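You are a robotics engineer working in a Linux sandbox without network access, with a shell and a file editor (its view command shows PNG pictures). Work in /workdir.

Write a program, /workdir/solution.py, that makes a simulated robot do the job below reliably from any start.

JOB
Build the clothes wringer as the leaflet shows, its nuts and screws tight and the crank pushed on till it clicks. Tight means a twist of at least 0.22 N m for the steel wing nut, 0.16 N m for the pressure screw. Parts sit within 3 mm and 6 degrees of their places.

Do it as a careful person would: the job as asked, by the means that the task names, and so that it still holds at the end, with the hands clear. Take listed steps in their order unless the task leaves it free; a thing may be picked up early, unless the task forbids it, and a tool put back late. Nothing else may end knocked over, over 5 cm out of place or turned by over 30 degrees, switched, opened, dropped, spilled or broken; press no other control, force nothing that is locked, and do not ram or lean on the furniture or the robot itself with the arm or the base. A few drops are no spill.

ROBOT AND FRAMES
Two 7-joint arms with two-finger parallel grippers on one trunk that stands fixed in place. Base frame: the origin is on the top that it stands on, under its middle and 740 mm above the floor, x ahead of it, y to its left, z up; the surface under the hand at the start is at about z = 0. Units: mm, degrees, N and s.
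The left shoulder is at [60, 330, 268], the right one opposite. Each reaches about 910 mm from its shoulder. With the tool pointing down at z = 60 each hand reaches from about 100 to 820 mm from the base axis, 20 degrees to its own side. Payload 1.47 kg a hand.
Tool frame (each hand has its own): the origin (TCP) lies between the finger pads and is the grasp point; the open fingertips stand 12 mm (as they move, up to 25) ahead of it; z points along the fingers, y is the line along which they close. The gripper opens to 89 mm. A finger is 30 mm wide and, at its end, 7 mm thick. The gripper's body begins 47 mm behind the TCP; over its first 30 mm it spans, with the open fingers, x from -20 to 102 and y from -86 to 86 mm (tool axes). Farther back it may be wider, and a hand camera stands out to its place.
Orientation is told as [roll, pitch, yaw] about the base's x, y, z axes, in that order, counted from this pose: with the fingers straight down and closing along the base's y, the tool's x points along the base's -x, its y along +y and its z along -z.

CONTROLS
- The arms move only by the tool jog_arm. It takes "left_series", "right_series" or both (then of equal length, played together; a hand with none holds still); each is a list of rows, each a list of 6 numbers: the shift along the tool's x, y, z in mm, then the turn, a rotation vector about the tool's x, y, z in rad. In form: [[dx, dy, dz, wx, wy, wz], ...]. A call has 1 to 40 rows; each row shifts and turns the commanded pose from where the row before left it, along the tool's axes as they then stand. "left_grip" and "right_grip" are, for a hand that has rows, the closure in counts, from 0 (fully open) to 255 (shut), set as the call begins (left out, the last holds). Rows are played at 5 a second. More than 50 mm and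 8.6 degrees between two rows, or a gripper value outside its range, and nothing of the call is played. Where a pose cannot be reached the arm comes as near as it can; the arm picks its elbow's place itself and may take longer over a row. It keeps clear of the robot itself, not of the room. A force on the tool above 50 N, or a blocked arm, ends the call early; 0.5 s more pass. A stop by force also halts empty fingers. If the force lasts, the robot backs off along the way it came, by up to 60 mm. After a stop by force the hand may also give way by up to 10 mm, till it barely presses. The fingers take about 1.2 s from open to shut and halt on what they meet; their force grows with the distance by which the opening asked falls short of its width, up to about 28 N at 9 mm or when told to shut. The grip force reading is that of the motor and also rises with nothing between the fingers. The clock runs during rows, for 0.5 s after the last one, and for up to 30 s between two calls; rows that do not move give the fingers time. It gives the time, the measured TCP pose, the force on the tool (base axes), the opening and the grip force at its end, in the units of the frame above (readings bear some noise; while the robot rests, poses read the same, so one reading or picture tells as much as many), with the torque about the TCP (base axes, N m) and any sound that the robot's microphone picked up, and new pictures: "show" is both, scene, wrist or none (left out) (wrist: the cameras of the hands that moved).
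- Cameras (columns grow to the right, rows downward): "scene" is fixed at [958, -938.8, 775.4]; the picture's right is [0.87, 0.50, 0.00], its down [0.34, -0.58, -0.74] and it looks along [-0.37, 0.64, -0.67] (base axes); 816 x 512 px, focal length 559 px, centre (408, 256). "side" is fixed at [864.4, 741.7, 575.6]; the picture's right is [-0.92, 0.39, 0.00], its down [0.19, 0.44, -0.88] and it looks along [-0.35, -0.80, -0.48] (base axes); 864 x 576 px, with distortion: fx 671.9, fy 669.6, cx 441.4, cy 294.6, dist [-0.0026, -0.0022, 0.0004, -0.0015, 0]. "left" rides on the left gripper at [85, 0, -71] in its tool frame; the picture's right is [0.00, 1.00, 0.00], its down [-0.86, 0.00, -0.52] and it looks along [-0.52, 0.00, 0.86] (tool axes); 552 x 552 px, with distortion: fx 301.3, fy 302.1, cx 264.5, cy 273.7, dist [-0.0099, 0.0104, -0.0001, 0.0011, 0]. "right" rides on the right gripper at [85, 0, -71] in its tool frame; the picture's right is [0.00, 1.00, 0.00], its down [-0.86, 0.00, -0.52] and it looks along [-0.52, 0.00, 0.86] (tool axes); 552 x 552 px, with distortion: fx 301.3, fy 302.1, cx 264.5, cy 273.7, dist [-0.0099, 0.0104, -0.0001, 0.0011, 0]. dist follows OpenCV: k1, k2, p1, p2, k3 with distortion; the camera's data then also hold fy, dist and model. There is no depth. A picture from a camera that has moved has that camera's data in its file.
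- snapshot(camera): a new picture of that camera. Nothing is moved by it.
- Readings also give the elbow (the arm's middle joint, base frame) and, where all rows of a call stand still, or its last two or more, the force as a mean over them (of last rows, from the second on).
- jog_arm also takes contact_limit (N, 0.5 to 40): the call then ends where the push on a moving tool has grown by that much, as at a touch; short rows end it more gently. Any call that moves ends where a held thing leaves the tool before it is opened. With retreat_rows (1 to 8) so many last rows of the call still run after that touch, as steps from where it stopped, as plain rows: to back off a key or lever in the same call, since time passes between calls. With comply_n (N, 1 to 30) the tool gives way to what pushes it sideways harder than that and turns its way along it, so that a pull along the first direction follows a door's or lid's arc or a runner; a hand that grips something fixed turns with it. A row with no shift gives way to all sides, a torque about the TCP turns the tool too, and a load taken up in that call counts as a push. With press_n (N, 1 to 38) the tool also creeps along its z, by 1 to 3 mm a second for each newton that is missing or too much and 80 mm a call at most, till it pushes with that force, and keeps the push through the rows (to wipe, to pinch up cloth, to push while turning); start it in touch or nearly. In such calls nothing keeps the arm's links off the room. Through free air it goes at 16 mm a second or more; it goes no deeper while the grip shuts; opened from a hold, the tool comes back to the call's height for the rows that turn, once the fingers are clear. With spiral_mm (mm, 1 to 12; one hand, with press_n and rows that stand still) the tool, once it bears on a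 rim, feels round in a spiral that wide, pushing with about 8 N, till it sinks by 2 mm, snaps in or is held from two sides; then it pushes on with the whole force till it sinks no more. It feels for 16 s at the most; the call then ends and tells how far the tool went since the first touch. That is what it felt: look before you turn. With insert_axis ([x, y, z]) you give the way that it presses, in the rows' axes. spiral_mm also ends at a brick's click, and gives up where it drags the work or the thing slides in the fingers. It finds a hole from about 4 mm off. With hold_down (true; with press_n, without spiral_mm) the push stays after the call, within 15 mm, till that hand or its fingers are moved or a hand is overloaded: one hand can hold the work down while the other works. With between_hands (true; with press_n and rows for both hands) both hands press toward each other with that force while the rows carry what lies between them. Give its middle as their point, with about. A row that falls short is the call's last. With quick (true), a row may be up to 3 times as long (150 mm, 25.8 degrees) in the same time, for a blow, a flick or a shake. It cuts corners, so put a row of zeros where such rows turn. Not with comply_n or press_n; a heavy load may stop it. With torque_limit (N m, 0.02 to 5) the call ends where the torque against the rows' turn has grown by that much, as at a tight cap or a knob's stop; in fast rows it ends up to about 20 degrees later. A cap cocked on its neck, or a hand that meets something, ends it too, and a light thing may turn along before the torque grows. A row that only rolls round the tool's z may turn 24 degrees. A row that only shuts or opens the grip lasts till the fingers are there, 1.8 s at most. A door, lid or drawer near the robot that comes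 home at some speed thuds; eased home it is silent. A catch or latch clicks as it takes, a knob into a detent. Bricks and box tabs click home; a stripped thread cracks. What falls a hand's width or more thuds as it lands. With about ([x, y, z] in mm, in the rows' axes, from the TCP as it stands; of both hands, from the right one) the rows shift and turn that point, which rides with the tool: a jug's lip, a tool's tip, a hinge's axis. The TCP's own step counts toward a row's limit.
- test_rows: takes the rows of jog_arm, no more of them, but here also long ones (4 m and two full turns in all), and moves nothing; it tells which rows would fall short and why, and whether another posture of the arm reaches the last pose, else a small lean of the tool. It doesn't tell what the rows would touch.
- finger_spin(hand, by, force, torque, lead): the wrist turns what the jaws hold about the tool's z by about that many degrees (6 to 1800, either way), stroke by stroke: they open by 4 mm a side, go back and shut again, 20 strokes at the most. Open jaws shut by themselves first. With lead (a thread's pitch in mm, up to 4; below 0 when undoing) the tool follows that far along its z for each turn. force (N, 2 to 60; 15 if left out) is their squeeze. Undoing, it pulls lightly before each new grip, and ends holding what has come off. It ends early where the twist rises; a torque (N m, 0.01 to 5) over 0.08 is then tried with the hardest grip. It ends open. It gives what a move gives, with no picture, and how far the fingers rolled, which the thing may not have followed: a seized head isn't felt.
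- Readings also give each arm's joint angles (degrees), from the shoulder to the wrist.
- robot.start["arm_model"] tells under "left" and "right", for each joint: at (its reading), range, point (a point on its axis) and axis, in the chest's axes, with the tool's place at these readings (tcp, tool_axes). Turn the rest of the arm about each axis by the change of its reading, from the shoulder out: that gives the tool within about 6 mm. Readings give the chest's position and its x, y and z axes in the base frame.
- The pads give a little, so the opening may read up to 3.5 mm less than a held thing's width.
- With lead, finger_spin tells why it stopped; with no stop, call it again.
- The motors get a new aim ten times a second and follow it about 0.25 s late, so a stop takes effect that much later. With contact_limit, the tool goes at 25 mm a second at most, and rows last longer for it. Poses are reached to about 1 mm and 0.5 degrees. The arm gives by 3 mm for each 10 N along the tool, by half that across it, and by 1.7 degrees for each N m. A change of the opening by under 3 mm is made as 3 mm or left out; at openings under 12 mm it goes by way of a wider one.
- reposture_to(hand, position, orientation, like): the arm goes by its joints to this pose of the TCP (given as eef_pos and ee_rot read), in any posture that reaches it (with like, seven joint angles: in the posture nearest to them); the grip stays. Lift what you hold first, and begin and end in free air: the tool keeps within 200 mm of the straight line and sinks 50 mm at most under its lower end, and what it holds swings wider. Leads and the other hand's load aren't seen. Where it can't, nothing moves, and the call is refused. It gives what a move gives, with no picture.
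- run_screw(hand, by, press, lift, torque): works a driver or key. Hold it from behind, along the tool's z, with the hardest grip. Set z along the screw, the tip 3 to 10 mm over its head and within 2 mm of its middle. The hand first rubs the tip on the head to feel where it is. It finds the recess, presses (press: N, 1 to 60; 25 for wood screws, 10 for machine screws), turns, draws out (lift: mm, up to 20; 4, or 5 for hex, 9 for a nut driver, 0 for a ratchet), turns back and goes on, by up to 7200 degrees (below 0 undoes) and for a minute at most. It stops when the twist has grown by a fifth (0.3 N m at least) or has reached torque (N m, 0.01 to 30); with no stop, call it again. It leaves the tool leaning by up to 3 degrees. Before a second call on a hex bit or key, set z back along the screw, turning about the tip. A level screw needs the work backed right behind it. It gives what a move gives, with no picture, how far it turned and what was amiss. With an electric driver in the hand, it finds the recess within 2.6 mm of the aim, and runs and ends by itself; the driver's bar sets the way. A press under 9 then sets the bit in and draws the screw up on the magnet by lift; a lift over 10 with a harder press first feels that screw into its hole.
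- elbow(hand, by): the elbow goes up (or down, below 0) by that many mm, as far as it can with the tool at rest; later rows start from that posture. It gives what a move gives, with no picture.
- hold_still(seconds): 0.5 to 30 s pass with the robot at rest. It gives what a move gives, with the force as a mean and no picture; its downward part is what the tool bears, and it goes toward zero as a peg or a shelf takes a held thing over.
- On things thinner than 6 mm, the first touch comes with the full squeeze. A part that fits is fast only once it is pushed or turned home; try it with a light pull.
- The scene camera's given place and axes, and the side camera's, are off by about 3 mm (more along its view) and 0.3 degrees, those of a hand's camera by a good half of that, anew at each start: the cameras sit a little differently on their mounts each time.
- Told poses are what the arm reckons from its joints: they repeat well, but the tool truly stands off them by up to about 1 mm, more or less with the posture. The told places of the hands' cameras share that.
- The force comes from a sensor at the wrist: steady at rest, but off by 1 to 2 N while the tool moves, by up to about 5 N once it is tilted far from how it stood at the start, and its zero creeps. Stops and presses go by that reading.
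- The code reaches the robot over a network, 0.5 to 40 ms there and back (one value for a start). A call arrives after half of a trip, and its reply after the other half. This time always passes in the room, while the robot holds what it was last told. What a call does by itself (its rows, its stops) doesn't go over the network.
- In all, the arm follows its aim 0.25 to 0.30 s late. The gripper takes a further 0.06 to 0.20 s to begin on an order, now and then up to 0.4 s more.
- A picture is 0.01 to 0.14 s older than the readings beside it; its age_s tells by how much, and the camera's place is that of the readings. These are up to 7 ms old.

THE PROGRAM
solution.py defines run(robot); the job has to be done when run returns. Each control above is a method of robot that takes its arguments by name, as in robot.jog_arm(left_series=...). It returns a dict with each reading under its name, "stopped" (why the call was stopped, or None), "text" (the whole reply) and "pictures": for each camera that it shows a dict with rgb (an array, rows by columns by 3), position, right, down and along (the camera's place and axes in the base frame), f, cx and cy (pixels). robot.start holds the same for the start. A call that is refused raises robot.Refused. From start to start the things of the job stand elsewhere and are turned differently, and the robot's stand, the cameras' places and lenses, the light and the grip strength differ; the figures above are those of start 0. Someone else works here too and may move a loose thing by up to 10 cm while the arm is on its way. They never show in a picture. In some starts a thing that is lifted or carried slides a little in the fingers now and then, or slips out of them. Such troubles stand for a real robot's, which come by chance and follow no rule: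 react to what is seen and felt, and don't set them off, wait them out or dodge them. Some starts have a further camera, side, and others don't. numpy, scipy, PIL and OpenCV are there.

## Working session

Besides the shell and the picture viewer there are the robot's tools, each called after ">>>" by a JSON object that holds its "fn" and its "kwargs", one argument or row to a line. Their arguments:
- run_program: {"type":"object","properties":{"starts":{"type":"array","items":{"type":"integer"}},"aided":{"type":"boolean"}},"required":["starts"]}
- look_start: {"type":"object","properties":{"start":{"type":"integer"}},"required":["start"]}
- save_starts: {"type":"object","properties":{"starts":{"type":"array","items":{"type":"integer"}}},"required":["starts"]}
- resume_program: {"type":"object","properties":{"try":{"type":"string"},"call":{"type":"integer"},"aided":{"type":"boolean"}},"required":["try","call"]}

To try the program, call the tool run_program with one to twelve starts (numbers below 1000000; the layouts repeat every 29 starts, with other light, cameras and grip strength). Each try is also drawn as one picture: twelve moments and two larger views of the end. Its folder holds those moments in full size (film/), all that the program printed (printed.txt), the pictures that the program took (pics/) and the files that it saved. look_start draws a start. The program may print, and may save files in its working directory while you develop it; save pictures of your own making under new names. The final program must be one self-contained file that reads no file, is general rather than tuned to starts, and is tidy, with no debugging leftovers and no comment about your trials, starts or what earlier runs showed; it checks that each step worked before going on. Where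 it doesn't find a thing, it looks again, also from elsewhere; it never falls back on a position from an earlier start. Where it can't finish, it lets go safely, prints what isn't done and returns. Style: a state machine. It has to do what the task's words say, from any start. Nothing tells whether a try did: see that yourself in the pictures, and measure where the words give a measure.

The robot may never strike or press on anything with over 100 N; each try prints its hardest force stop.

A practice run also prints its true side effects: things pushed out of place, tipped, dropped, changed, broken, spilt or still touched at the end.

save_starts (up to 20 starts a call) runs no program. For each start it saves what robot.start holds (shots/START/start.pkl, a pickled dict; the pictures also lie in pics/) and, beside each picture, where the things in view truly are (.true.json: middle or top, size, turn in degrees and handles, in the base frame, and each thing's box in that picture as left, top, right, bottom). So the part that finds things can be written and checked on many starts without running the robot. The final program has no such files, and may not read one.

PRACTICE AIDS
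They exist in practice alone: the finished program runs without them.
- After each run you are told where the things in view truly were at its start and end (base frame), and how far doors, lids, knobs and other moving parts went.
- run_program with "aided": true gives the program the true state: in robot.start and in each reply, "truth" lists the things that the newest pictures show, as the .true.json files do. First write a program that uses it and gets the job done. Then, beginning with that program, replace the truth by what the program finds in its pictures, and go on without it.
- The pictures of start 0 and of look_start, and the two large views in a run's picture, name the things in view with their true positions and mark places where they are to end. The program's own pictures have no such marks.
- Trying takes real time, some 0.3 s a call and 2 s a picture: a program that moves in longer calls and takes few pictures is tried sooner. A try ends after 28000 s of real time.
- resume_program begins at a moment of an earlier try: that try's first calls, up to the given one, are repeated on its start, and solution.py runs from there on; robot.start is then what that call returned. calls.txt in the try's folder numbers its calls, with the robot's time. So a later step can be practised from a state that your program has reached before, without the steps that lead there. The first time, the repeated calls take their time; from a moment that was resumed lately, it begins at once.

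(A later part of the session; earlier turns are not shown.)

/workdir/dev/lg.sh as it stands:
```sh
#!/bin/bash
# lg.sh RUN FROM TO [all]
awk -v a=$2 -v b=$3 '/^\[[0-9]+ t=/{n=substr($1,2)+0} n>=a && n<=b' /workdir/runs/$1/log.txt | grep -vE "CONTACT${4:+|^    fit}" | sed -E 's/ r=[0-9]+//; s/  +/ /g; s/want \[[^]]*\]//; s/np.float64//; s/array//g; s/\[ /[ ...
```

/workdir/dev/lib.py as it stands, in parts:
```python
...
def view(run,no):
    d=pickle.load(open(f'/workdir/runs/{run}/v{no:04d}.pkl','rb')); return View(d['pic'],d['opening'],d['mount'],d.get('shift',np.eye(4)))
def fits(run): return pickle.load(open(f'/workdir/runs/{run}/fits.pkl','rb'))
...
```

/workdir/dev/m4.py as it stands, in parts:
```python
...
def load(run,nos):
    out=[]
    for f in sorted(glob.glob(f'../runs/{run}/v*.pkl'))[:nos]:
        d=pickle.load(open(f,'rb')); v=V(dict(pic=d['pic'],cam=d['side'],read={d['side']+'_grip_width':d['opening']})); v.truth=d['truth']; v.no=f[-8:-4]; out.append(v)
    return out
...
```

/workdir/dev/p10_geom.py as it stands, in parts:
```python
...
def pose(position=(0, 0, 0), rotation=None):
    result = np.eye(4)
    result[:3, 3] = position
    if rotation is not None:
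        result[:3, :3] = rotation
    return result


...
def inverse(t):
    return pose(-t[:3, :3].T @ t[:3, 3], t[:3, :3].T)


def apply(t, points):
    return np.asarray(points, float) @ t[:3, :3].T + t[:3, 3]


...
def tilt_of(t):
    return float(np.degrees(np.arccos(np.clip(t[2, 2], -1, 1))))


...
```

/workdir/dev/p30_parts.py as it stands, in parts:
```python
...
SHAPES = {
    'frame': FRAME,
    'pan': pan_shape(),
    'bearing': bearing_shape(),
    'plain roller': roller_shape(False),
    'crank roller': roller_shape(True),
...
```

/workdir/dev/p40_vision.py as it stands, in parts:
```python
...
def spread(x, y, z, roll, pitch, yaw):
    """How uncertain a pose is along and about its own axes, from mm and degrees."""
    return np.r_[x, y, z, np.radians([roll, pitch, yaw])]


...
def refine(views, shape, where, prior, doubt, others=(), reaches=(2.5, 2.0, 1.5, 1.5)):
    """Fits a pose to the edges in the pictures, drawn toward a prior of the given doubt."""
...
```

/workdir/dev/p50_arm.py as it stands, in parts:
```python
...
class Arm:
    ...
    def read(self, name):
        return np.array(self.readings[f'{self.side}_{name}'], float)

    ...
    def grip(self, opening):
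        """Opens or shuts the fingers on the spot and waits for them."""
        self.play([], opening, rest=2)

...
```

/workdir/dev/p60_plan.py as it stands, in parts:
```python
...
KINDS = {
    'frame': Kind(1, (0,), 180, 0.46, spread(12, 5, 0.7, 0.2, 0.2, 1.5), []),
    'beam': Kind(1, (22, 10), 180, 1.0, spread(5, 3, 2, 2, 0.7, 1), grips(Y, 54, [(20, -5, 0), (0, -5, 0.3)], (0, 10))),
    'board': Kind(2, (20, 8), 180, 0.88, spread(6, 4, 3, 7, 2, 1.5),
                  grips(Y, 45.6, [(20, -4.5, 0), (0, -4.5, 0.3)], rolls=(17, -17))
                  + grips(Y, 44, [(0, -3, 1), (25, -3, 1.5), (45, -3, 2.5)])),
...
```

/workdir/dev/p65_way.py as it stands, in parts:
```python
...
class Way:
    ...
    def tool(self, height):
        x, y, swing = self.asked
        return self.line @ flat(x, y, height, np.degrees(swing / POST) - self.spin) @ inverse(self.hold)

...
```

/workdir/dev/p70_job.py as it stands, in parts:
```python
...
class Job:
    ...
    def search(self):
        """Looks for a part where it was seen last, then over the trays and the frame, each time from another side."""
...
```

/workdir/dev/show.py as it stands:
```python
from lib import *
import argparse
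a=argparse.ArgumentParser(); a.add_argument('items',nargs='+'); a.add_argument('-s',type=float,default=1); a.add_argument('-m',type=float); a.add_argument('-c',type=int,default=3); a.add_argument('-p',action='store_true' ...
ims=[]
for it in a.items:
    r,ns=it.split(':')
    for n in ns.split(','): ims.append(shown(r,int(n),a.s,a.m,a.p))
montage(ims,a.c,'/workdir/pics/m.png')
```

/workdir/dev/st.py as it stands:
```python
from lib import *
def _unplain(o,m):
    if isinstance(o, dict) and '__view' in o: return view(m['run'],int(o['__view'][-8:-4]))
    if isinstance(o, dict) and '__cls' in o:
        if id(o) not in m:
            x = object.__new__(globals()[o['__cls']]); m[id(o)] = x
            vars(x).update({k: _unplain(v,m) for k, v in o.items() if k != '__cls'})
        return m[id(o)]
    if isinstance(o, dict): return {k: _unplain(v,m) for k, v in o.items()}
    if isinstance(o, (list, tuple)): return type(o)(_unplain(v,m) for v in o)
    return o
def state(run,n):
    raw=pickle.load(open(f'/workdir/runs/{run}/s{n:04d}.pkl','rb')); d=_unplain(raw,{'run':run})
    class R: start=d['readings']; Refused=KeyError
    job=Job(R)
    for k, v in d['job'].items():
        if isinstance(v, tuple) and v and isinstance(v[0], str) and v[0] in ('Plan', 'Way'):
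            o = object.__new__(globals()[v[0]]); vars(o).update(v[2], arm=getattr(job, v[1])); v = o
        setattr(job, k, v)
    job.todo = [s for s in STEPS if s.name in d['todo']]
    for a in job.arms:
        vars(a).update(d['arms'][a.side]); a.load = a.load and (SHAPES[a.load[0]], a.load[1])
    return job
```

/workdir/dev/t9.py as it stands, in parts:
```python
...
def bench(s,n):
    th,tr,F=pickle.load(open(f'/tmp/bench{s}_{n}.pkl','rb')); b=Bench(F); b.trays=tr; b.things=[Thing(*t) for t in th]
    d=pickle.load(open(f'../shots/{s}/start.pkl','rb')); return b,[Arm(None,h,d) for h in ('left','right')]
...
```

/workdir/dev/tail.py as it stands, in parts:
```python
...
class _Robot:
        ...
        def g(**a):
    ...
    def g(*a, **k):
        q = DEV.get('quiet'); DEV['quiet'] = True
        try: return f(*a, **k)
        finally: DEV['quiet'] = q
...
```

View /workdir/pics/m.png

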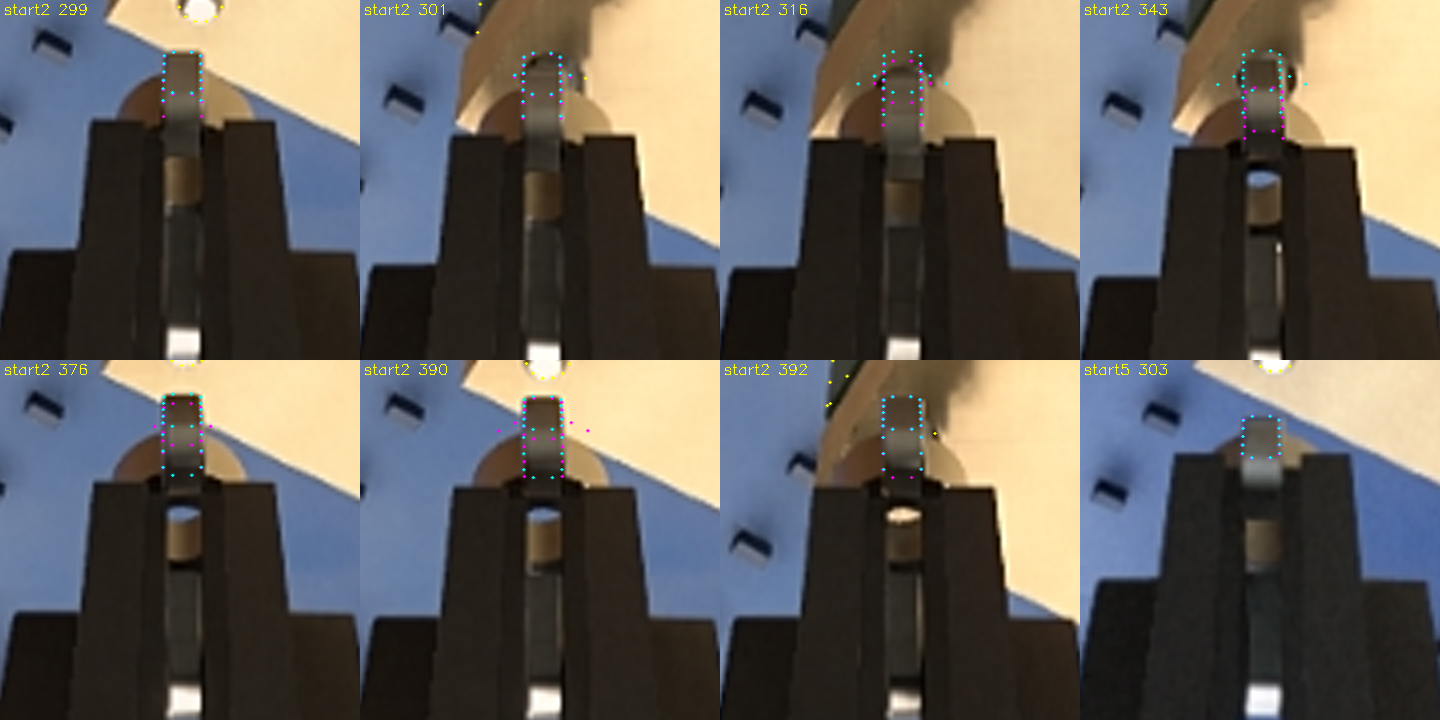

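```bash
cd /workdir/dev; cat > t27.py <<'E'
from st import *
import re,sys
for r in sorted(glob.glob('/workdir/runs/016_start*')):
    r=os.path.basename(r); L=[l for l in open(f'/workdir/runs/{r}/log.txt') if 'CONTACT' not in l]
    vs=sorted(int(g[-8:-4]) for g in glob.glob(f'/workdir/runs/{r}/v*.pkl'))
    for i,l in enumerate(L):
        m=re.match(r'\[(\d+) t=\d+ r=\d+\] carry: (\w+) pressure screw',l)
        if not m: continue
        n=int(m[1]); k=i+1
        while k<len(L) and not L[k].startswith('['): k+=1
        if 'insert' not in L[k]: continue
        ni=int(re.match(r'\[(\d+)',L[k])[1]); j=state(r,ni); j0=state(r,n)
        if not j.step.lasting: continue
        tries=[]; ok=None
        for q in range(k+1,len(L)):
            if re.search(r'\] (thread|recover)',L[q]): break
            mm=re.search(r'(STOP)? t\d+ h (-?[\d.]+)/(-?[\d.]+) off \[(.*?)\].*F \[(.*?)\]',L[q])
            if mm:
                off=[float(x) for x in mm[4].split()][:2]; F=[float(x) for x in mm[5].split()]
                if mm[1] and float(mm[2])>22: tries.append(off)
                if float(mm[2])<22 and ok is None: ok=(off,F[:2])
        beam=[t for t in j.bench.things if t.kind=='beam'][0]; arm=j.arm; out=[]
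        hold0=inverse(j.plan.grip.pose)
        for vn in [v for v in vs if n<v<ni][-2:]:
            v=view(r,vn); w0=v.tool@hold0
            into=np.kron(np.eye(2), j.plan.grip.pose[:3, :3] ** 2)
            w=refine([v],SHAPES['screw'],w0,w0,np.sqrt(into@spread(.7,.4,1.2,.3,.6,.2)**2),reaches=(5,4,3,2,1.5))
            b=refine([v],beam.shape,beam.pose,beam.pose,spread(1.5,1.5,.7,.1,.1,.2),[(SHAPES['screw'],w)],reaches=(4,3,2,1.5,1.5))
            hole=apply(inverse(j.way.line)@b@inverse(beam.seat),j.plan.goal[:3,3]+(0,0,25))-(0,0,25)
            tip=apply(inverse(j.way.hold)@inverse(v.tool)@w,(0,0,0))
            out.append(f'hole {hole.round(1)} tip {tip.round(1)} => {(hole-tip)[:2].round(1)}')
        print(r[9:],n,'tilt%.0f'%tilt_of(j.way.hold@j.plan.grip.pose),'|'.join(out),'IN',ok,'tries',tries[:4])
E
python t27.py | sed -E 's/  +/ /g; s/\[ /[/g; s/ \]/]/g'
```

```text
0 757 tilt5 hole [0.8 -0.3 0.6] tip [-4.3 0.6 -1.] => [5.1 -0.9]|hole [0.5 -0.3 0.5] tip [-4.2 0.6 -1.1] => [4.7 -0.9] IN None tries [[-0.2, 0.1], [0.6, 0.2], [-0.4, 0.9], [1.9, -0.3]]
0 811 tilt5 hole [0.7 -0.2 0.4] tip [-4.3 1.2 -0.8] => [5. -1.4]|hole [0.5 -0.3 0.9] tip [-4.4 1.2 -1.3] => [4.9 -1.5] IN None tries [[-0.3, -0.6], [0.2, 1.0], [0.8, 0.0], [-1.0, 1.4]]
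0 844 tilt1 hole [0.6 -0.4 0.5] tip [-0.9 0.1 -1.8] => [1.5 -0.5]|hole [0.6 -0.3 0.6] tip [-1.2 0.1 -2.6] => [1.8 -0.4] IN ([-0.0, 0.1], [0.1, 0.4]) tries []
0 911 tilt4 hole [0.1 -1. 0.2] tip [-0.8 0.7 1.1] => [0.9 -1.7]|hole [0.1 -1. 0.4] tip [0.2 0.1 1.] => [-0.1 -1.2] IN ([0.2, -0.6], [-0.0, -0.2]) tries []
1 462 tilt10 hole [0.6 -0.3 0.7] tip [-0.1 0.2 6.7] => [0.7 -0.4]|hole [0.3 -0.4 0.7] tip [-0.1 0.1 6.3] => [0.4 -0.5] IN ([-0.0, 0.6], [0.2, 0.2]) tries []
14 471 tilt1 hole [0.7 -0.5 0.3] tip [-0.4 -0. -0.5] => [1. -0.5]|hole [0.3 -0.9 0.3] tip [0.4 -0.1 0.3] => [-0.1 -0.7] IN ([0.0, -0.0], [0.1, 0.6]) tries []
14 538 tilt7 hole [0.3 0.8 0.1] tip [0.9 0.2 5.] => [-0.6 0.6]|hole [0.4 0.9 0.] tip [1.3 0.2 4.] => [-1. 0.7] IN ([0.4, 0.5], [-0.1, 0.4]) tries []
23 459 tilt8 hole [0.3 0.1 0.8] tip [1.9 0.6 9.9] => [-1.6 -0.6]|hole [0.6 -0.1 1.] tip [1.6 0.7 9.4] => [-1.1 -0.7] IN ([-0.3, 0.3], [0.2, 0.2]) tries []
23 477 tilt9 hole [0.5 -0.3 1.1] tip [3.4 -0.2 6.] => [-3. -0.2]|hole [0.4 -0. 1.2] tip [2.3 0. 5.6] => [-1.9 -0.1] IN ([-0.3, -0.3], [0.1, 0.2]) tries []
23 565 tilt9 hole [0.3 -0. 1.1] tip [2.5 -0.1 5.5] => [-2.2 0.1]|hole [0.4 0. 1.] tip [2.5 -0.1 6.3] => [-2.1 0.1] IN ([-0.5, -0.5], [0.1, -0.1]) tries []
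23 737 tilt7 hole [-0.4 0.1 0.9] tip [2.5 -0.1 3.3] => [-2.9 0.2]|hole [-0.5 0. 0.8] tip [3.1 -0.1 4.] => [-3.6 0.1] IN ([-1.3, -0.1], [0.1, -0.4]) tries [[0.2, -0.1]]
23 828 tilt5 hole [0.3 -0.1 0.1] tip [2.3 -0.5 2.] => [-2. 0.3]|hole [0.1 -0.1 0.7] tip [1.9 -0.3 1.8] => [-1.8 0.1] IN ([0.1, 0.1], [-0.3, -0.1]) tries []
26 453 tilt1 hole [0.2 0.5 0.6] tip [0.2 0. 0.4] => [-0. 0.5]|hole [-0.1 0.1 0.6] tip [0.3 -0.1 0.1] => [-0.4 0.2] IN ([-1.4, -0.4], [0.2, 0.1]) tries [[0.6, -0.8], [-0.0, 0.6], [1.0, 0.7]]
26 537 tilt5 hole [0.3 0.9 -0.1] tip [-2.6 0.4 0.5] => [2.9 0.5]|hole [-0.1 0.8 -0.2] tip [-2. 0.2 1.1] => [1.9 0.6] IN ([0.4, 0.0], [0.7, 0.4]) tries [[-0.4, -0.8]]
3 441 tilt6 hole [-0. 0.7 1.] tip [0. -0.1 5.8] => [-0. 0.8]|hole [-0. 0.8 1.] tip [0.3 -0.1 5.3] => [-0.3 0.9] IN ([0.2, -0.5], [-0.1, 0.2]) tries []
3 512 tilt0 hole [0.6 0.9 0.4] tip [0.2 0.1 1.] => [0.4 0.8]|hole [-0. 0.2 -0.5] tip [0.3 -0. 0.3] => [-0.3 0.2] IN ([-0.4, -0.3], [0.0, 0.1]) tries []
4 445 tilt1 hole [-0.2 0. 0.5] tip [-1.1 -0. -1.3] => [0.9 0.1]|hole [-0.4 -0.2 0.4] tip [-0.7 -0.1 -1.1] => [0.3 -0.1] IN ([0.0, 0.2], [-0.1, 0.1]) tries []
4 510 tilt0 hole [0.2 -0.2 0.2] tip [0. 0. -0.1] => [0.2 -0.3]|hole [0.4 0. 0.5] tip [0.6 -0.1 0.6] => [-0.2 0.1] IN None tries [[0.3, -0.1]]
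4 524 tilt4 hole [0.3 0.3 0.1] tip [-1. 0.1 3.2] => [1.3 0.1]|hole [0.2 0.2 0.3] tip [0.3 0. 4.5] => [-0.1 0.2] IN ([-0.7, -0.6], [0.2, -0.1]) tries []
5 436 tilt1 hole [0.9 -0.7 0.9] tip [0.5 -0. 1.] => [0.4 -0.6]|hole [0.9 -0.8 0.7] tip [0.7 -0.1 1.] => [0.2 -0.7] IN ([-0.0, -0.4], [-0.0, 0.2]) tries []
5 501 tilt5 hole [0.9 -0.3 0.2] tip [-1.9 0.6 2.3] => [2.9 -0.9]|hole [0.9 -0.5 0.1] tip [-1.4 0.7 1.6] => [2.3 -1.2] IN ([1.8, -1.2], [0.2, 0.1]) tries [[0.3, -0.0], [-0.6, 0.9], [1.3, 0.7], [0.2, 2.2]]
7 472 tilt7 hole [0.8 0.2 1.] tip [-4.1 -0.4 1.] => [4.9 0.6]|hole [0.6 0.1 1.] tip [-3.5 -0.4 1.2] => [4.1 0.5] IN ([2.0, 0.6], [1.6, 2.0]) tries [[-0.7, 0.7], [1.4, 0.9]]
7 551 tilt5 hole [0.5 -0.2 0.4] tip [0.6 -0.2 3.] => [-0.1 -0.]|hole [0. -0.3 0.7] tip [1.4 -0. 2.4] => [-1.4 -0.2] IN ([0.7, -0.2], [-0.0, 0.1]) tries []
9 424 tilt2 hole [1.3 -0.2 0.1] tip [-0.1 -0.1 -0.2] => [1.4 -0.1]|hole [1.1 0. 0.2] tip [0.2 -0.1 -0.] => [0.9 0.1] IN ([-0.1, 0.3], [0.2, -0.0]) tries []
9 489 tilt1 hole [0.9 -0.6 0.1] tip [1.5 -0.2 -1.2] => [-0.6 -0.4]|hole [1. -0.7 0.2] tip [1.7 -0.4 -1.] => [-0.7 -0.3] IN None tries [[-0.1, 0.0]]
9 502 tilt2 hole [0.8 -0.7 -0.] tip [-1. -0.1 0.5] => [1.8 -0.6]|hole [0.7 -0.6 -0.1] tip [0.2 0. 0.6] => [0.4 -0.6] IN None tries [[0.0, 0.4], [-0.2, -1.0], [0.6, 0.1], [-1.2, 1.5]]
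9 554 tilt3 hole [0.9 -0.5 -0.1] tip [-2.5 0.6 -5.] => [3.4 -1.1]|hole [0.9 -0.3 0.4] tip [-1.6 -0.1 -3.5] => [2.5 -0.3] IN None tries [[0.3, 0.2], [0.0, 0.5], [1.1, 0.1], [0.9, 1.1]]
9 665 tilt1 hole [-0.7 0.7 -0.] tip [0.6 -0.1 -0.7] => [-1.3 0.8]|hole [-0.9 0.5 0.] tip [0.6 0. -1.3] => [-1.5 0.5] IN ([0.8, -0.3], [0.1, 0.1]) tries []
```

```bash
cd /workdir/dev; cat > t28.py <<'E'
from st import *
import sys,re,collections
NM = {'drip pan': 'pan', 'brass bearing': 'bearing', 'saddle block': 'saddle', 'coil spring': 'spring', 'pressure bar': 'bar', 'top beam': 'beam', 'steel wing nut': 'nut', 'pressure screw': 'screw', 'feed board': 'board', 'wringer frame': 'frame'}
C=collections.Counter()
for r in sorted(glob.glob('/workdir/runs/'+sys.argv[1]+'_start*')):
    r=os.path.basename(r); out=[]
    log=open(f'/workdir/runs/{r}/log.txt').read(); F=fits(r)
    for no in sorted({f['no'] for f in F if f['state'] and f['state'][0] in('carry','try_beside') and f['kind']!='frame'}):
        fs=[f for f in F if f['no']==no and f['kind']!='frame']
        if len(fs)<2: continue
        kind=fs[0]['kind']; ls=[float(x) for x in re.findall(r'fit v%d %s d .*like (\S+)'%(no,kind),log)]; ls=[max(x,0) for x in ls]
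        clear=kind!='spring' and ls[1]>max(ls[0]+.1,.6*KINDS[kind].usual); C[kind,clear]+=1
        if kind in('screw','nut'): continue
        d=pickle.load(open(f'/workdir/runs/{r}/v{no:04d}.pkl','rb')); sh=SHAPES[kind]
        def err(w):
            mid=apply(w,(sh.low+sh.high)/2); c=[t for t in d['truth'] or [] if NM.get(t['name'],t['name'])==kind and np.linalg.norm(t['centre']-mid)<60]
            if not c: return None
            return ((c[0]['centre']-mid)@w[:3,:3]).round(1), round(tilt_of(w) if 'roller' not in kind else abs(np.degrees(np.arcsin(w[2,0])))), c[0].get('tilt')
        a,b=err(fs[0]['where']),err(fs[1]['where'])
        if clear or (a and np.linalg.norm(a[0])>4): print(r[9:],no,fs[0]['state'][0][:3],kind,'SLID' if clear else 'kept',ls,a,b)
print(dict(C))
E
python t28.py 016 | sed -E 's/  +/ /g; s/\[ /[/g; s/ \]/]/g; s/array//g; s/np.float64//g'
```

```text
0 35 car pan kept [0.36, 0.45] (([38.9, 0.6, -1.8]), 2, 0) (([39. , 0.9, -1.8]), 2, 0)
0 38 car pan SLID [0.24, 0.48] (([39.8, 0.4, 5.5]), 1, 7) (([37.8, 1. , 0.5]), 7, 7)
0 69 try pan kept [0.1, 0] (([27.8, 1.2, 41.7]), 3, 42) (([30.5, 1.3, 33.3]), 7, 42)
0 112 try pan kept [0.15, 0.16] (([27. , -0.9, 41.8]), 3, 42) (([35.6, -0.9, 36.6]), 16, 42)
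0 172 try pan kept [-0.0, 0.07] (([27.4, -0.1, 46.5]), 5, 40) None
0 200 car pan kept [0.12, 0.17] (([27.7, 0.4, 46.2]), 0, 35) (([27.9, -0.4, 45.2]), 1, 35)
0 203 car pan SLID [-0.0, 0.36] (([28.3, 0.4, 46.1]), 0, 36) (([43.5, 0.3, 36.2]), 21, 36)
0 205 car pan kept [0.29, 0.28] (([43.8, 0.6, 36.]), 0, 15) (([43.9, 0.7, 34.3]), 1, 15)
0 442 car crank roller SLID [0.25, 0.58] (([-0.8, 2.1, -5.6]), 1, 88) (([-1. , 1.1, -1.]), 2, 88)
23 298 car beam SLID [0.57, 0.8] (([0.3, -0.7, -6.7]), 1, 3) (([1.4, -0.8, -2.4]), 2, 3)
26 56 try pan SLID [0.15, 0.59] (([1.1, -1.6, 7.6]), 0, 12) (([3.7, -1.7, 2.1]), 11, 12)
26 62 car pan SLID [0.37, 0.7] (([0.6, -1.5, 7.8]), 0, 11) (([0.6, -1.8, 1.1]), 12, 11)
5 144 car crank roller SLID [0.59, 0.73] (([-0.2, -1.3, -0.4]), 0, 90) (([-0.2, -1.3, -0.5]), 0, 90)
{('pan', False): 31, ('pan', True): 4, ('bearing', False): 51, ('plain roller', False): 25, ('crank roller', False): 27, ('crank roller', True): 2, ('saddle', False): 53, ('spring', False): 46, ('bar', False): 22, ('beam', False): 21, ('nut', False): 51, ('screw', False): 61, ('screw', True): 27, ('board', False): 55, ('crank', False): 10, ('nut', True): 3, ('beam', True): 1}
```

```bash
cd /workdir/dev; ./lg.sh 016_start0 26 42 | head -24; ./lg.sh 016_start26 26 56 | grep -v "frame d" | tail -22; python show.py 016_start0:15,28,30,35 -s 0.7 -c 4
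```

```text
[26 t=71] choose: drip pan 
[26 t=71] approach: drip pan ('right', ([-22. , 0. , 25.58]), (1.0), 64.0, 0.0, True, 0)
 fit v28 pan d [-0.66 -1.25 -0.18 0.17 0.34 -0.94] like 0.64
 fit v28 pan d [0.26 -1.03 1.8 -0.48 -0.44 -0.61] like 0.58
 fit v30 pan d [2.83 6.01 0.81 0.19 -0.14 -0.04] like 0.29
 fit v30 pan d [-0.58 -0.64 0.83 -0.34 -0.73 -0.63] like 0.05
 TRUTH pan in frame [219.7 -129.3 13.7] yaw -178.0 tilt 0 minus mine [38.9 1.8 -2.] frame err [-0.6 -0.2] 93.8
[30 t=84] take: drip pan 
[33 t=90] carry: drip pan (50.0, ([-0.5 , 0.2 , -1.1 , -0.04, -0.01, 0.]))
 fit v35 pan d [0.56 -0.21 -1.07 -0.07 -1.82 0.34] like 0.36
 fit v35 pan d [0.36 -0.01 -1.2 -1.34 -2.08 -0.36] like 0.45
 fit v35 frame d [0.26 0.08 0.08 0.02 -0.01 -0.08] like 0.57
 fit v38 pan d [-0.18 0.14 0.8 0. 0. 0.12] like 0.24
 fit v38 pan d [2. 0.24 1.83 0.64 -6.02 -0.83] like 0.48
 fit v38 frame d [-0.72 0.13 0.18 -0. -0.01 -0.] like -1.00
 t100 h 178.2/176.4 off [0.6 -0. -0.6]  F [1. -1.4 0.1] T [0.01 0.02 -0.16] 
 t101 h 176.1/175.2 off [0.4 0.2 -0.7]  F [0.5 -1. 0.3] T [0.01 0.05 -0.03] 
 t102 h 174.8/174.0 off [0.5 -0. -0.6]  F [-0.1 -0.4 0.] T [0.01 0.02 -0.03] 
[41 t=102] insert: drip pan 
 t104 h 168.6/168.0 off [-0.4 0.1 -0.4]  F [1.5 -0.4 0.] T [-0.03 0.03 -0.03] 
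 STOP t110 h 61.6/61.1 off [-0.2 -0.9 0.1]  F [-0.3 -0.5 -1.8] T [0.08 0.09 -0.04] 
 t112 h 61.5/60.5 off [-0.5 -1.1 0.1]  F [-1.3 -0.2 -0.2] T [0.08 -0.2 0.] 
 t113 h 60.7/59.4 off [-0.6 -0.4 -0.7]  F [-1.1 -0.1 1.] T [0.16 -0.31 0.05] 
 t114 h 59.9/58.3 off [-0.7 0. -0.9]  F [-1.5 -0.4 1.5] T [0.15 -0.42 0.01] 
 t103 h 173.6/174.0 off [-0.3 0.5 0.2]  F [0. 0.1 0.2] T [-0.05 0.01 -0.01] 
[41 t=103] insert: drip pan 
 STOP t105 h 170.7/170.6 off [0.4 -0.2 -0.]  F [0.1 0.2 0.1] T [-0.03 0.01 -0.] 
 t106 h 169.9/169.6 off [0.3 -0.5 -0.]  F [-0.8 0.3 1.1] T [-0.07 -0.08 -0.02] 
 t107 h 169.4/168.5 off [0.3 -0.5 -0.]  F [-1.3 0.5 2.2] T [-0.08 -0.22 -0.01] 
 STOP t115 h 16.8/16.9 off [-0.6 -0.2 -0.2]  F [-1.5 0. 0.5] T [0. -0.04 -0.04] 
 t116 h 16.4/15.7 off [-0.6 0.3 -0.]  F [-1.4 -0.3 0.5] T [-0.03 -0.02 -0.04] 
 t118 h 15.4/14.6 off [-0.7 0.4 -0.]  F [-0.5 0.3 1.4] T [-0.02 0.08 -0.01] 
 STOP t119 h 13.9/14.0 off [-1. -0.3 -0.5]  F [-1.3 0. -0.4] T [-0.05 0.08 -0.] 
 t120 h 13.9/12.8 off [-1. -0.9 0.2]  F [-3.5 0.7 1.4] T [-0.05 0.08 -0.11] 
 t121 h 13.5/11.7 off [-1.1 -0.7 0.2]  F [-2.5 -0.2 2.7] T [0.01 0.15 -0.14] 
 t122 h 13.1/10.6 off [-1. 0.1 0.6]  F [-1.2 -0.1 5.1] T [-0. 0.36 0.01] 
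 t123 h 12.7/9.5 off [-1. -0.2 -0.2]  F [-1.2 -0.7 7.1] T [0.07 0.42 0.03] 
 t124 h 12.6/8.5 off [-0.9 -0.2 -0.2]  F [-1.2 -0.5 7.5] T [0.09 0.42 0.03] 
 t126 h 12.5/8.5 off [-0.9 -0.2 -0.2]  F [-1.2 -0.6 7.3] T [0.07 0.41 0.01] 
[54 t=126] try_beside: drip pan 
 t127 h 17.4/17.0 off [-0.9 0.9 -0.9]  F [-0.4 -0.6 0.6] T [-0.04 0.05 0.01] 
 fit v56 pan d [0.16 0.46 -0.53 -0.03 0.03 -0.23] like 0.15
 fit v56 pan d [-1.91 0.5 4.25 -0.75 -10.97 0.24] like 0.59
Setback: the drip pan has slid in the fingers
[56 t=127] recover: drip pan 
 t141 h 179.6/179.0 off [0.4 0.7 -0.9]  F [-0.1 0.3 0.1] T [-0.03 -0. -0.01] 
```

View /workdir/pics/m.png

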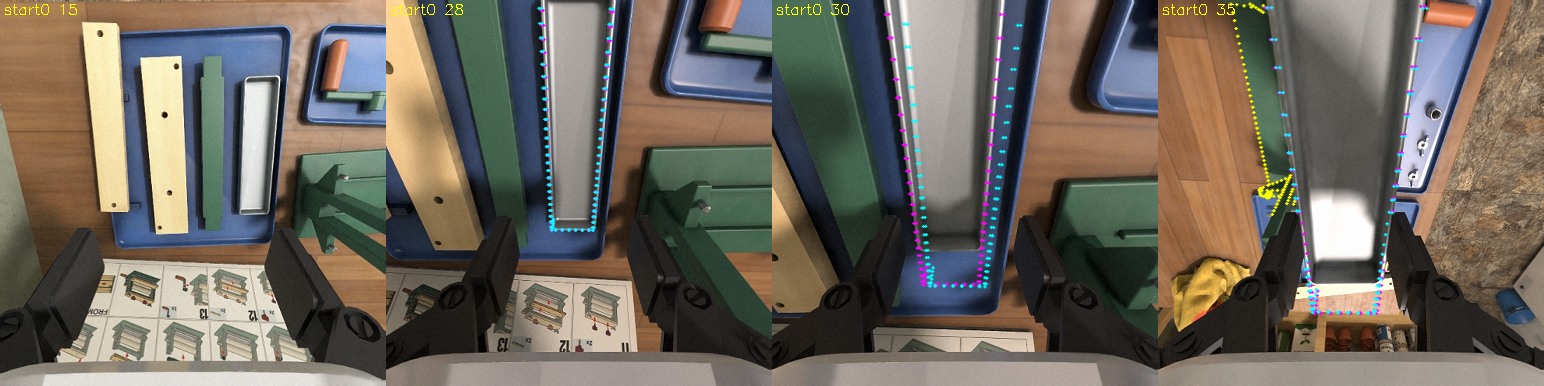

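```bash
cd /workdir/dev; ./lg.sh 016_start9 818 900 | grep -v "frame d" | cut -c1-150 | head -75; ./lg.sh 016_start26 725 760 | cut -c1-150 | head -24
```

```text
[819 t=1538] take: crank 
[822 t=1544] carry: crank (11.2, ([-2. , 0.7 , -2.7 , 0.03, -0.24, -0.18]))
 elbow {'hand': 'right', 'by': 39.58049869990725} -> [30.9, -278.0, 560.0]
 fit v825 crank d [-0.47 -0.24 -0.4 0.58 0.22 0.14] like 0.68
 fit v825 crank d [-0.02 -2.62 0.69 0.26 0.86 1.61] like 0.72
 fit v827 crank d [-0.04 0.02 0.02 0.09 0. 0.22] like 0.68
 fit v827 crank d [0.49 -2.53 1.19 -0.49 0.17 1.2] like 0.75
 t1554 h 16.1/15.0 off [-0.2 -0.3 0.]  F [-0.1 -0.1 -0.1] T [0.04 -0.04 0.03] 
 t1555 h 14.7/13.8 off [0.1 0.1 0.]  F [-0.1 -0.1 -0.1] T [0.05 -0.05 0.02] 
 t1556 h 13.7/12.6 off [-0.5 0.3 0.]  F [-0.1 -0.1 -0.2] T [0.05 -0.05 0.] 
[830 t=1556] insert: crank 
 STOP t1558 h 8.9/8.8 off [0.7 -0.1 0.]  F [0.4 0.6 2.7] T [0.04 -0.03 0.05] 
 t1560 h 8.9/7.8 off [-0. -0.1 0.]  F [0.9 1.8 2.1] T [0.04 -0.1 0.09] 
 t1561 h 8.5/6.7 off [0.2 0.1 0.]  F [-0. 0.6 2.7] T [-0.01 -0.08 0.06] 
[833 t=1561] try_beside: crank 
 t1562 h 13.8/13.0 off [0.3 0.1 0.]  F [-0.1 0. -0.1] T [0.07 -0.08 -0.01] 
 fit v835 crank d [-0.01 0.08 -0.09 0.05 -0.01 0.16] like 0.65
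 fit v835 crank d [0.48 -2.43 1.11 -0.44 0.28 1.17] like 0.69
 t1564 h 13.5/12.9 off [-0.9 0.6 0.]  F [-0.1 0. -0.2] T [0.05 -0.04 -0.03] 
 t1565 h 11.8/11.7 off [-0.4 0.7 0.]  F [-0.2 0. -0.4] T [0.06 -0.06 0.02] 
 t1566 h 11.0/10.5 off [-0.8 1.3 0.]  F [-0.2 0. -0.2] T [0.05 -0.04 -0.02] 
[838 t=1566] insert: crank 
 STOP t1568 h 8.2/8.0 off [-0.2 0.9 0.]  F [0. -0.1 -0.2] T [0.05 -0.05 0.04] 
 t1569 h 8.3/7.1 off [-0.3 0.9 0.]  F [-0. -0.1 -0.3] T [0.05 -0.04 -0.01] 
 t1570 h 8.1/6.0 off [-0.9 0.7 0.]  F [0.7 2.1 2.7] T [0.04 -0.15 0.09] 
[841 t=1570] try_beside: crank 
 t1571 h 12.8/12.6 off [-0.3 0.2 0.]  F [-0.1 -0.1 -0.2] T [0.06 -0.05 0.04] 
 t1572 h 12.8/12.5 off [-0.1 1.5 0.]  F [-0.1 -0. -0.3] T [0.05 -0.05 0.02] 
 t1574 h 11.6/11.3 off [-0.1 0.6 0.]  F [-0.1 0. -0.3] T [0.06 -0.08 0.02] 
 t1575 h 10.6/10.1 off [1. 2. 0.]  F [-0.2 0. -0.2] T [0.04 -0.04 0.02] 
[845 t=1575] insert: crank 
 t1576 h 7.5/7.1 off [0.3 1.3 0.]  F [-0.2 -0. -0.1] T [0.06 -0.04 -0.02] 
 STOP t1578 h 6.8/6.3 off [-0.1 1.9 0.]  F [1.2 2.5 4.6] T [0.06 -0.04 0.02] 
 t1579 h 6.8/5.7 off [-0.1 1.9 0.]  F [-0.3 -0. -0.2] T [0.05 -0.05 0.] 
 t1580 h 6.5/4.6 off [-0.2 1.7 0.]  F [0.2 1.8 2.4] T [0.03 -0.1 0.04] 
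 t1581 h 6.6/3.5 off [-0.3 1.7 0.]  F [-0.4 2.4 3.5] T [0.02 -0.13 0.05] 
[850 t=1581] let_go: crank 
[852 t=1585] press_crank: crank 
 vice [[0.0, 0.0, 0.0], [-0.0, -0.0, -0.0]] [[0.9, -0.1, 0.4], [0.8, 1.6, -1.4]] [[443.5, -22.3, 110.6], [443.9, -370.8, 104.7]]
 vice [[0.0, 0.0, 0.0], [-0.0, -0.0, -0.0]] [[-0.3, -0.1, 0.2], [-0.3, 0.1, 0.1]] [[443.8, -52.9, 111.2], [444.0, -348.6, 105.2]]
 vice [[-2.2, -0.0, 0.0], [2.0, 0.0, 0.0]] [[-0.4, 0.1, 0.2], [-2.6, -0.2, -0.1]] [[443.6, -55.4, 111.3], [443.9, -348.6, 105.3]]
 vice [[-2.2, 0.0, 0.0], [0.9, -0.0, -0.0]] [[2.6, 0.7, 1.1], [-5.0, -0.8, -0.5]] [[443.3, -56.5, 111.3], [443.9, -348.5, 105.2]]
 vice [[-2.2, 0.1, 0.2], [1.2, -0.2, -0.1]] [[6.6, 1.5, 0.9], [-6.4, 0.1, -0.5]] [[443.7, -56.6, 111.3], [444.0, -348.5, 105.3]]
 vice [[-2.2, 0.3, 0.2], [2.4, 0.0, -0.1]] [[10.6, 2.4, 2.1], [-10.9, -0.3, -1.4]] [[444.2, -56.9, 111.2], [443.9, -348.6, 105.2]]
 vice [[-2.2, 0.5, 0.4], [2.1, -0.1, -0.3]] [[13.4, 2.1, 2.5], [-14.7, 0.2, -1.8]] [[444.1, -57.2, 111.1], [444.1, -348.5, 105.3]]
 vice [[-2.2, 0.4, 0.5], [1.6, 0.0, -0.4]] [[16.9, 2.5, 2.2], [-16.9, 1.0, 0.2]] [[444.1, -57.2, 111.1], [444.1, -348.5, 105.2]]
 vice [[-2.2, 0.5, 0.4], [2.3, 0.2, 0.0]] [[21.1, 3.7, 3.3], [-20.9, 1.6, -0.2]] [[444.2, -57.2, 111.1], [444.2, -348.6, 105.3]]
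 vice [[-2.2, 0.7, 0.7], [2.4, 0.3, -0.0]] [[24.6, 4.1, 2.9], [-25.5, 1.3, -1.2]] [[444.2, -57.3, 111.1], [444.2, -348.5, 105.3]]
 vice [[-2.2, 0.8, 0.6], [1.8, 0.3, -0.2]] [[27.0, 3.4, 3.1], [-27.9, 1.2, -1.9]] [[444.2, -57.2, 111.0], [444.2, -348.6, 105.3]]
 vice [[-2.2, 0.7, 0.6], [1.8, 0.2, -0.4]] [[31.4, 3.5, 2.8], [-31.3, 2.5, -0.2]] [[444.0, -57.2, 111.2], [444.4, -348.5, 105.3]]
 vice [[-2.3, 0.7, 0.6], [2.3, 0.5, -0.0]] [[35.4, 4.7, 4.0], [-34.5, 1.6, -0.9]] [[444.0, -57.2, 111.1], [444.4, -348.9, 105.5]]
 vice [[-2.2, 0.9, 0.8], [2.7, 0.3, -0.2]] [[37.2, 3.3, 2.6], [-39.0, 0.9, -2.0]] [[444.0, -57.3, 111.1], [444.3, -348.8, 105.6]]
 vice [[-2.2, 0.7, 0.5], [1.4, 0.2, -0.4]] [[41.2, 4.4, 3.8], [-40.8, 1.5, -2.2]] [[444.1, -57.3, 111.0], [444.4, -348.8, 105.6]]
 vice [[-2.2, 0.9, 0.8], [2.4, 0.3, -0.4]] [[44.2, 2.7, 2.5], [-45.4, 1.8, -0.7]] [[444.1, -57.3, 111.1], [444.4, -348.8, 105.6]]
 vice [[4.0, 0.5, 0.5], [-4.0, 0.4, -0.1]] [[36.8, -0.6, -1.7], [-39.4, 1.2, -0.3]] [[443.9, -57.4, 111.1], [444.3, -348.8, 105.5]]
 vice [[4.0, -0.1, -0.3], [-4.0, 0.2, -0.1]] [[29.4, -2.1, -2.6], [-31.9, -0.6, 0.1]] [[443.0, -57.4, 111.3], [444.1, -348.9, 105.6]]
 vice [[4.0, -0.4, -0.5], [-4.0, -0.1, 0.0]] [[22.7, -3.5, -4.7], [-25.8, -1.4, 0.8]] [[442.4, -57.5, 111.5], [443.9, -348.5, 105.2]]
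 vice [[4.0, -0.7, -0.9], [-4.0, -0.3, 0.2]] [[17.8, -3.9, -4.6], [-18.9, -1.2, 2.4]] [[442.5, -57.4, 111.4], [443.6, -348.5, 105.2]]
 vice [[4.0, -0.8, -0.9], [-4.0, -0.2, 0.5]] [[10.6, -4.5, -4.5], [-12.2, -0.9, 2.0]] [[441.9, -57.2, 111.6], [443.3, -348.5, 105.1]]
 vice [[4.0, -0.9, -0.9], [-4.0, -0.2, 0.4]] [[5.4, -2.3, -2.2], [-5.9, -1.0, 2.7]] [[440.8, -57.2, 113.2], [443.2, -348.7, 105.0]]
 vice [[2.4, -0.5, -0.4], [-2.6, -0.2, 0.5]] [[2.3, -1.4, -0.6], [-2.1, -0.7, 0.9]] [[440.0, -57.1, 113.4], [442.2, -348.7, 104.6]]
 vice [[10.0, 0.0, 0.0], [-10.0, -0.0, -0.0]] [[-0.3, -0.0, 0.3], [-0.1, 0.0, -0.0]] [[439.3, -48.9, 114.1], [441.9, -358.0, 104.1]]
 vice [[10.0, 0.0, 0.0], [-10.0, -0.0, -0.0]] [[-0.3, -0.1, -0.2], [-0.0, 0.0, -0.1]] [[439.0, -38.6, 114.2], [442.2, -368.1, 104.1]]
[886 t=1641] check: crank 
 fit v888 crank d [0.43 -0.56 3.56 1.49 -0.27 -0.54] like 0.01
 fit v888 crank d [-2.26 0.46 -8.4 3.51 -7.83 2.91] like 0.06
 fit v890 crank d [-0.36 -0.15 -0.1 -1.57 0.85 0.21] like -0.08
 fit v890 crank d [-5.49 -2.75 15.72 0.98 -2.59 -0.8] like 0.07
 fit v892 crank d [3.75 -0.12 -0.52 -0.98 1.5 -1.93] like 0.18
 fit v892 crank d [4.75 -0.67 17.35 -1.27 7.32 -3.46] like 0.22
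 INSPECT crank like 0.31 [3.75 -0.12 -0.52 -0.98 1.5 -1.93]
Setback: the crank is not to be seen in its place
[892 t=1656] recover: crank 
[894 t=1658] search: crank 
 took in [('crank', 1.05, [510.0, -64.0, 16.0])] missing []
[725 t=1458] check: far feed board 
 fit v727 board d [-1.28 -0.1 0.46 0.26 0.26 0.1] like 0.99
 fit v727 board d [-1.63 -0.09 0.45 0.27 0.02 -0.04] like 0.99
 INSPECT far feed board like 1.12 [-1.28 -0.1 0.46 0.26 0.26 0.1]
 TRUTH board in frame [-2. -53.5 78.4] yaw -92.0 tilt 0 minus mine [0.4 -2. 0.4] frame err [1.6 -0.8] 87.9
[727 t=1462] choose: crank 
[727 t=1462] search: crank 
 took in [('crank', 0.68, [605.0, -160.0, 15.0])] missing []
[729 t=1466] choose: crank 
[729 t=1466] search: crank 
 took in [] missing ['crank']
[731 t=1469] choose: crank 
[731 t=1469] search: crank 
 took in [] missing ['crank']
[733 t=1471] choose: crank 
[733 t=1471] search: crank 
 took in [] missing ['crank']
[735 t=1475] choose: crank 
[735 t=1475] search: crank 
 took in [] missing ['crank']
[740 t=1484] choose: crank 
[740 t=1484] search: crank 
 took in [] missing ['crank']
[743 t=1493] choose: crank 
```

```bash
cd /workdir/dev; for r in 016_start3 016_start14 016_start23 $(cd ../runs; grep -l "let_go: crank" 01[1-5]*/log.txt | cut -d/ -f1); do echo "== $r"; awk '/\] carry: crank *\(/{f=1} /press_crank/{f=0} f' ../runs/$r/log.txt | grep -vE "CONTACT|frame d" | sed -E 's/ r=[0-9]+//; s/  +/ /g; s/want \[[^]]*\]//; s/\[ /[/g; s/ \]/]/g; s/T \[.*//' | cut -c1-80 | grep -E "fit|STOP|let_go|try_b| t[0-9]+ h [0-7]\." | tail -12; grep "INSPECT crank  *like" ../runs/$r/log.txt; done 2>&1 | head -100; python show.py 016_start26:24,729 016_start9:896,817 016_start8:24 -s 0.7 -c 5 2>&1 | tail -1
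```

```text
== 016_start3
 fit v751 crank d [-0.23 -0.09 0.69 0.08 -0.04 0.41] like 0.61
 fit v751 crank d [-0.37 -0.1 0.75 0.04 0.04 1.63] like 0.65
 fit v753 crank d [0. -0.12 -0.02 0.21 -0.13 0.17] like 0.65
 fit v753 crank d [-0.11 -0.17 0.01 0.21 0.05 1.11] like 0.63
 STOP t1520 h 7.5/7.3 off [0.1 -0.6 0.]  F [0.2 -0.5 2.2] 
 t1521 h 7.7/6.4 off [0. -0.6 0.]  F [-0.2 -0.9 -0.4] 
 t1522 h 6.1/5.3 off [-0.1 -0.5 0.]  F [0.1 -1. 0.6] 
 t1523 h 4.6/4.3 off [0.3 -0.5 0.]  F [0. -1.2 0.5] 
 STOP t1525 h 1.4/1.2 off [-0.1 -0.7 0.]  F [-0.2 -2. -0.9] 
 t1526 h 1.5/0.3 off [-0.1 -0.6 0.]  F [-0. -1.4 -0.3] 
 t1527 h 0.2/-0.8 off [-0.2 -1. 0.]  F [-0.1 -0. -0.2] 
[763 t=1527] let_go: crank 
    INSPECT crank like 0.78 [ 0.69 -0.23  0.95  4.73 -0.57 -1.07]
== 016_start14
 fit v684 crank d [0.22 -0.67 0.39 -1.8 0.16 0.37] like 0.68
 fit v684 crank d [0.14 -0.88 0.57 -1.97 0.31 1.53] like 0.75
 fit v686 crank d [0.05 -0.42 0.22 -0.05 -0.16 0.19] like 0.70
 fit v686 crank d [-0.06 -0.4 0.47 -0.32 -0.04 1.27] like 0.73
 t1386 h 6.6/6.6 off [-0.1 -0.9 -0.]  F [-1.3 -0.9 1.2] 
 t1387 h 4.7/4.6 off [-0.2 -0.7 -0.]  F [-1.1 -0.8 0.8] 
[692 t=1389] let_go: crank 
    INSPECT crank like 0.99 [-0.12 -0.32 -0.27  3.54 -0.19 -1.24]
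== 016_start23
[1067 t=1957] try_beside: crank 
 fit v1069 crank d [-0.01 0.07 -0.08 -0.03 -0.12 0.05] like 0.63
 fit v1069 crank d [-0.04 0.19 -0.14 -0.04 -0.11 0.3] like 0.64
 t1965 h 7.8/4.8 off [0. 0.7 0.]  F [0.7 3.1 5.2] 
 t1966 h 7.4/4.8 off [0.3 1.1 0.]  F [0.5 3. 5.1] 
[1075 t=1966] try_beside: crank 
 t1972 h 7.1/6.4 off [1. 1.4 -0.]  F [-0.1 0.1 0.1] 
 t1974 h 5.6/4.4 off [1.5 0.9 -0.]  F [-1.7 1.8 1.5] 
 t1975 h 5.6/4.4 off [1.7 0.8 -0.]  F [-1.8 2. 1.6] 
 t1976 h 4.1/3.4 off [1.8 1.3 -0.]  F [-1.7 0.8 1.1] 
 t1978 h 0.1/-0.0 off [1.5 0.8 -0.]  F [-0.5 1.1 0.6] 
[1084 t=1978] let_go: crank 
== 011_start0
== 012_start0
== 012_start1
== 012_start26
 fit v126 crank d [0.62 1.17 0.01 -0.94 1.14 0.75] like 0.64
 fit v128 crank d [0.05 0.11 -0.1 -0.05 -0.08 0.03] like 0.66
 fit v128 crank d [0.07 0.13 -0.1 -0.11 -0.23 0.06] like 0.66
 STOP t250 h 9.3/8.8 off [-0.6 0.4 -0.]  F [-0.9 -0.3 0.8] 
[134 t=252] try_beside: crank 
 fit v136 crank d [0.05 0.01 0. -0.03 -0.08 0.06] like 0.60
 fit v136 crank d [0.06 0.02 0.02 -0.09 -0.15 0.06] like 0.60
[140 t=259] try_beside: crank 
 t266 h 7.3/6.3 off [-1.3 -0.7 -0.]  F [0. -0.2 -0.1] 
 t267 h 5.2/4.3 off [-1.6 -0.6 -0.]  F [0.1 -0.2 -0.] 
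 t269 h 0.4/-0.0 off [-1.5 -0. -0.]  F [0.1 -0.2 0.1] 
[147 t=269] let_go: crank 
== 012_start5
 STOP t290 h 8.9/8.6 off [-0.6 -0.5 -0.]  F [-0.6 -1.3 -1.5] 
[162 t=293] try_beside: crank 
 fit v164 crank d [0.03 0.04 0.02 -0.13 -0.04 0.05] like 0.69
 fit v164 crank d [0.01 0.05 0.04 -0.2 -0.05 0.21] like 0.70
 t300 h 7.8/6.3 off [-1. -0.1 -0.]  F [-0.2 -0.2 0.] 
 t301 h 5.9/4.3 off [-1. -0.2 -0.]  F [-0.3 -0.8 0.7] 
 STOP t302 h 4.4/4.3 off [-1.2 -0.3 -0.]  F [-0.7 -1.6 0.] 
 t303 h 4.4/3.2 off [-1.2 -0.3 -0.]  F [0. -3.7 1.] 
 STOP t305 h 2.4/2.0 off [-1.4 0.1 -0.]  F [-0.2 -1.9 0.4] 
 t306 h 2.4/1.2 off [-1.3 0.1 -0.]  F [-0.1 -1.3 0.1] 
 t307 h 0.7/0.0 off [-1.5 -0.9 -0.]  F [-0.1 0.2 -0.2] 
[174 t=307] let_go: crank 
== 012_start6
 fit v143 crank d [-0.41 0.22 -0.27 -0.5 0.16 -0.25] like 0.48
 fit v143 crank d [-0.39 0.74 0.99 -2.65 1.45 -0.11] like 0.53
 fit v145 crank d [-0.16 0.48 -0.74 -0.6 0.17 -0.03] like 0.47
 fit v145 crank d [0.06 0.41 1.24 -1.92 1.57 0.28] like 0.51
 t261 h 6.4/6.6 off [0.5 0.1 -0.]  F [-0.1 0.2 0.1] 
 t262 h 3.5/4.6 off [0.1 -0.2 -0.]  F [0.7 0.6 0.1] 
 STOP t264 h -0.1/-0.0 off [-0.2 0.3 -0.]  F [1. 0.4 0.5] 
[152 t=266] let_go: crank 
== 012_start7
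== 012_start8
 fit v134 crank d [0.05 -0.52 -0.01 -0.94 0.26 0.14] like 0.56
 fit v134 crank d [-0.06 -0.44 -0.15 -0.94 1.13 0.94] like 0.70
 fit v136 crank d [-0.04 0.06 0.1 -0.17 0.14 -0.1] like 0.74
 fit v136 crank d [0. 0.09 0.31 -0.35 -0.13 -0.25] like 0.71
 t266 h 6.6/6.6 off [0.1 0.2 0.]  F [-0.4 0.2 0.1] 
 t268 h 4.4/4.6 off [0.1 -0.1 0.]  F [-0.9 0.2 0.5] 
 t270 h 0.4/0.0 off [0.1 0.8 0.]  F [-1. 0.1 0.8] 
[142 t=270] let_go: crank 
```

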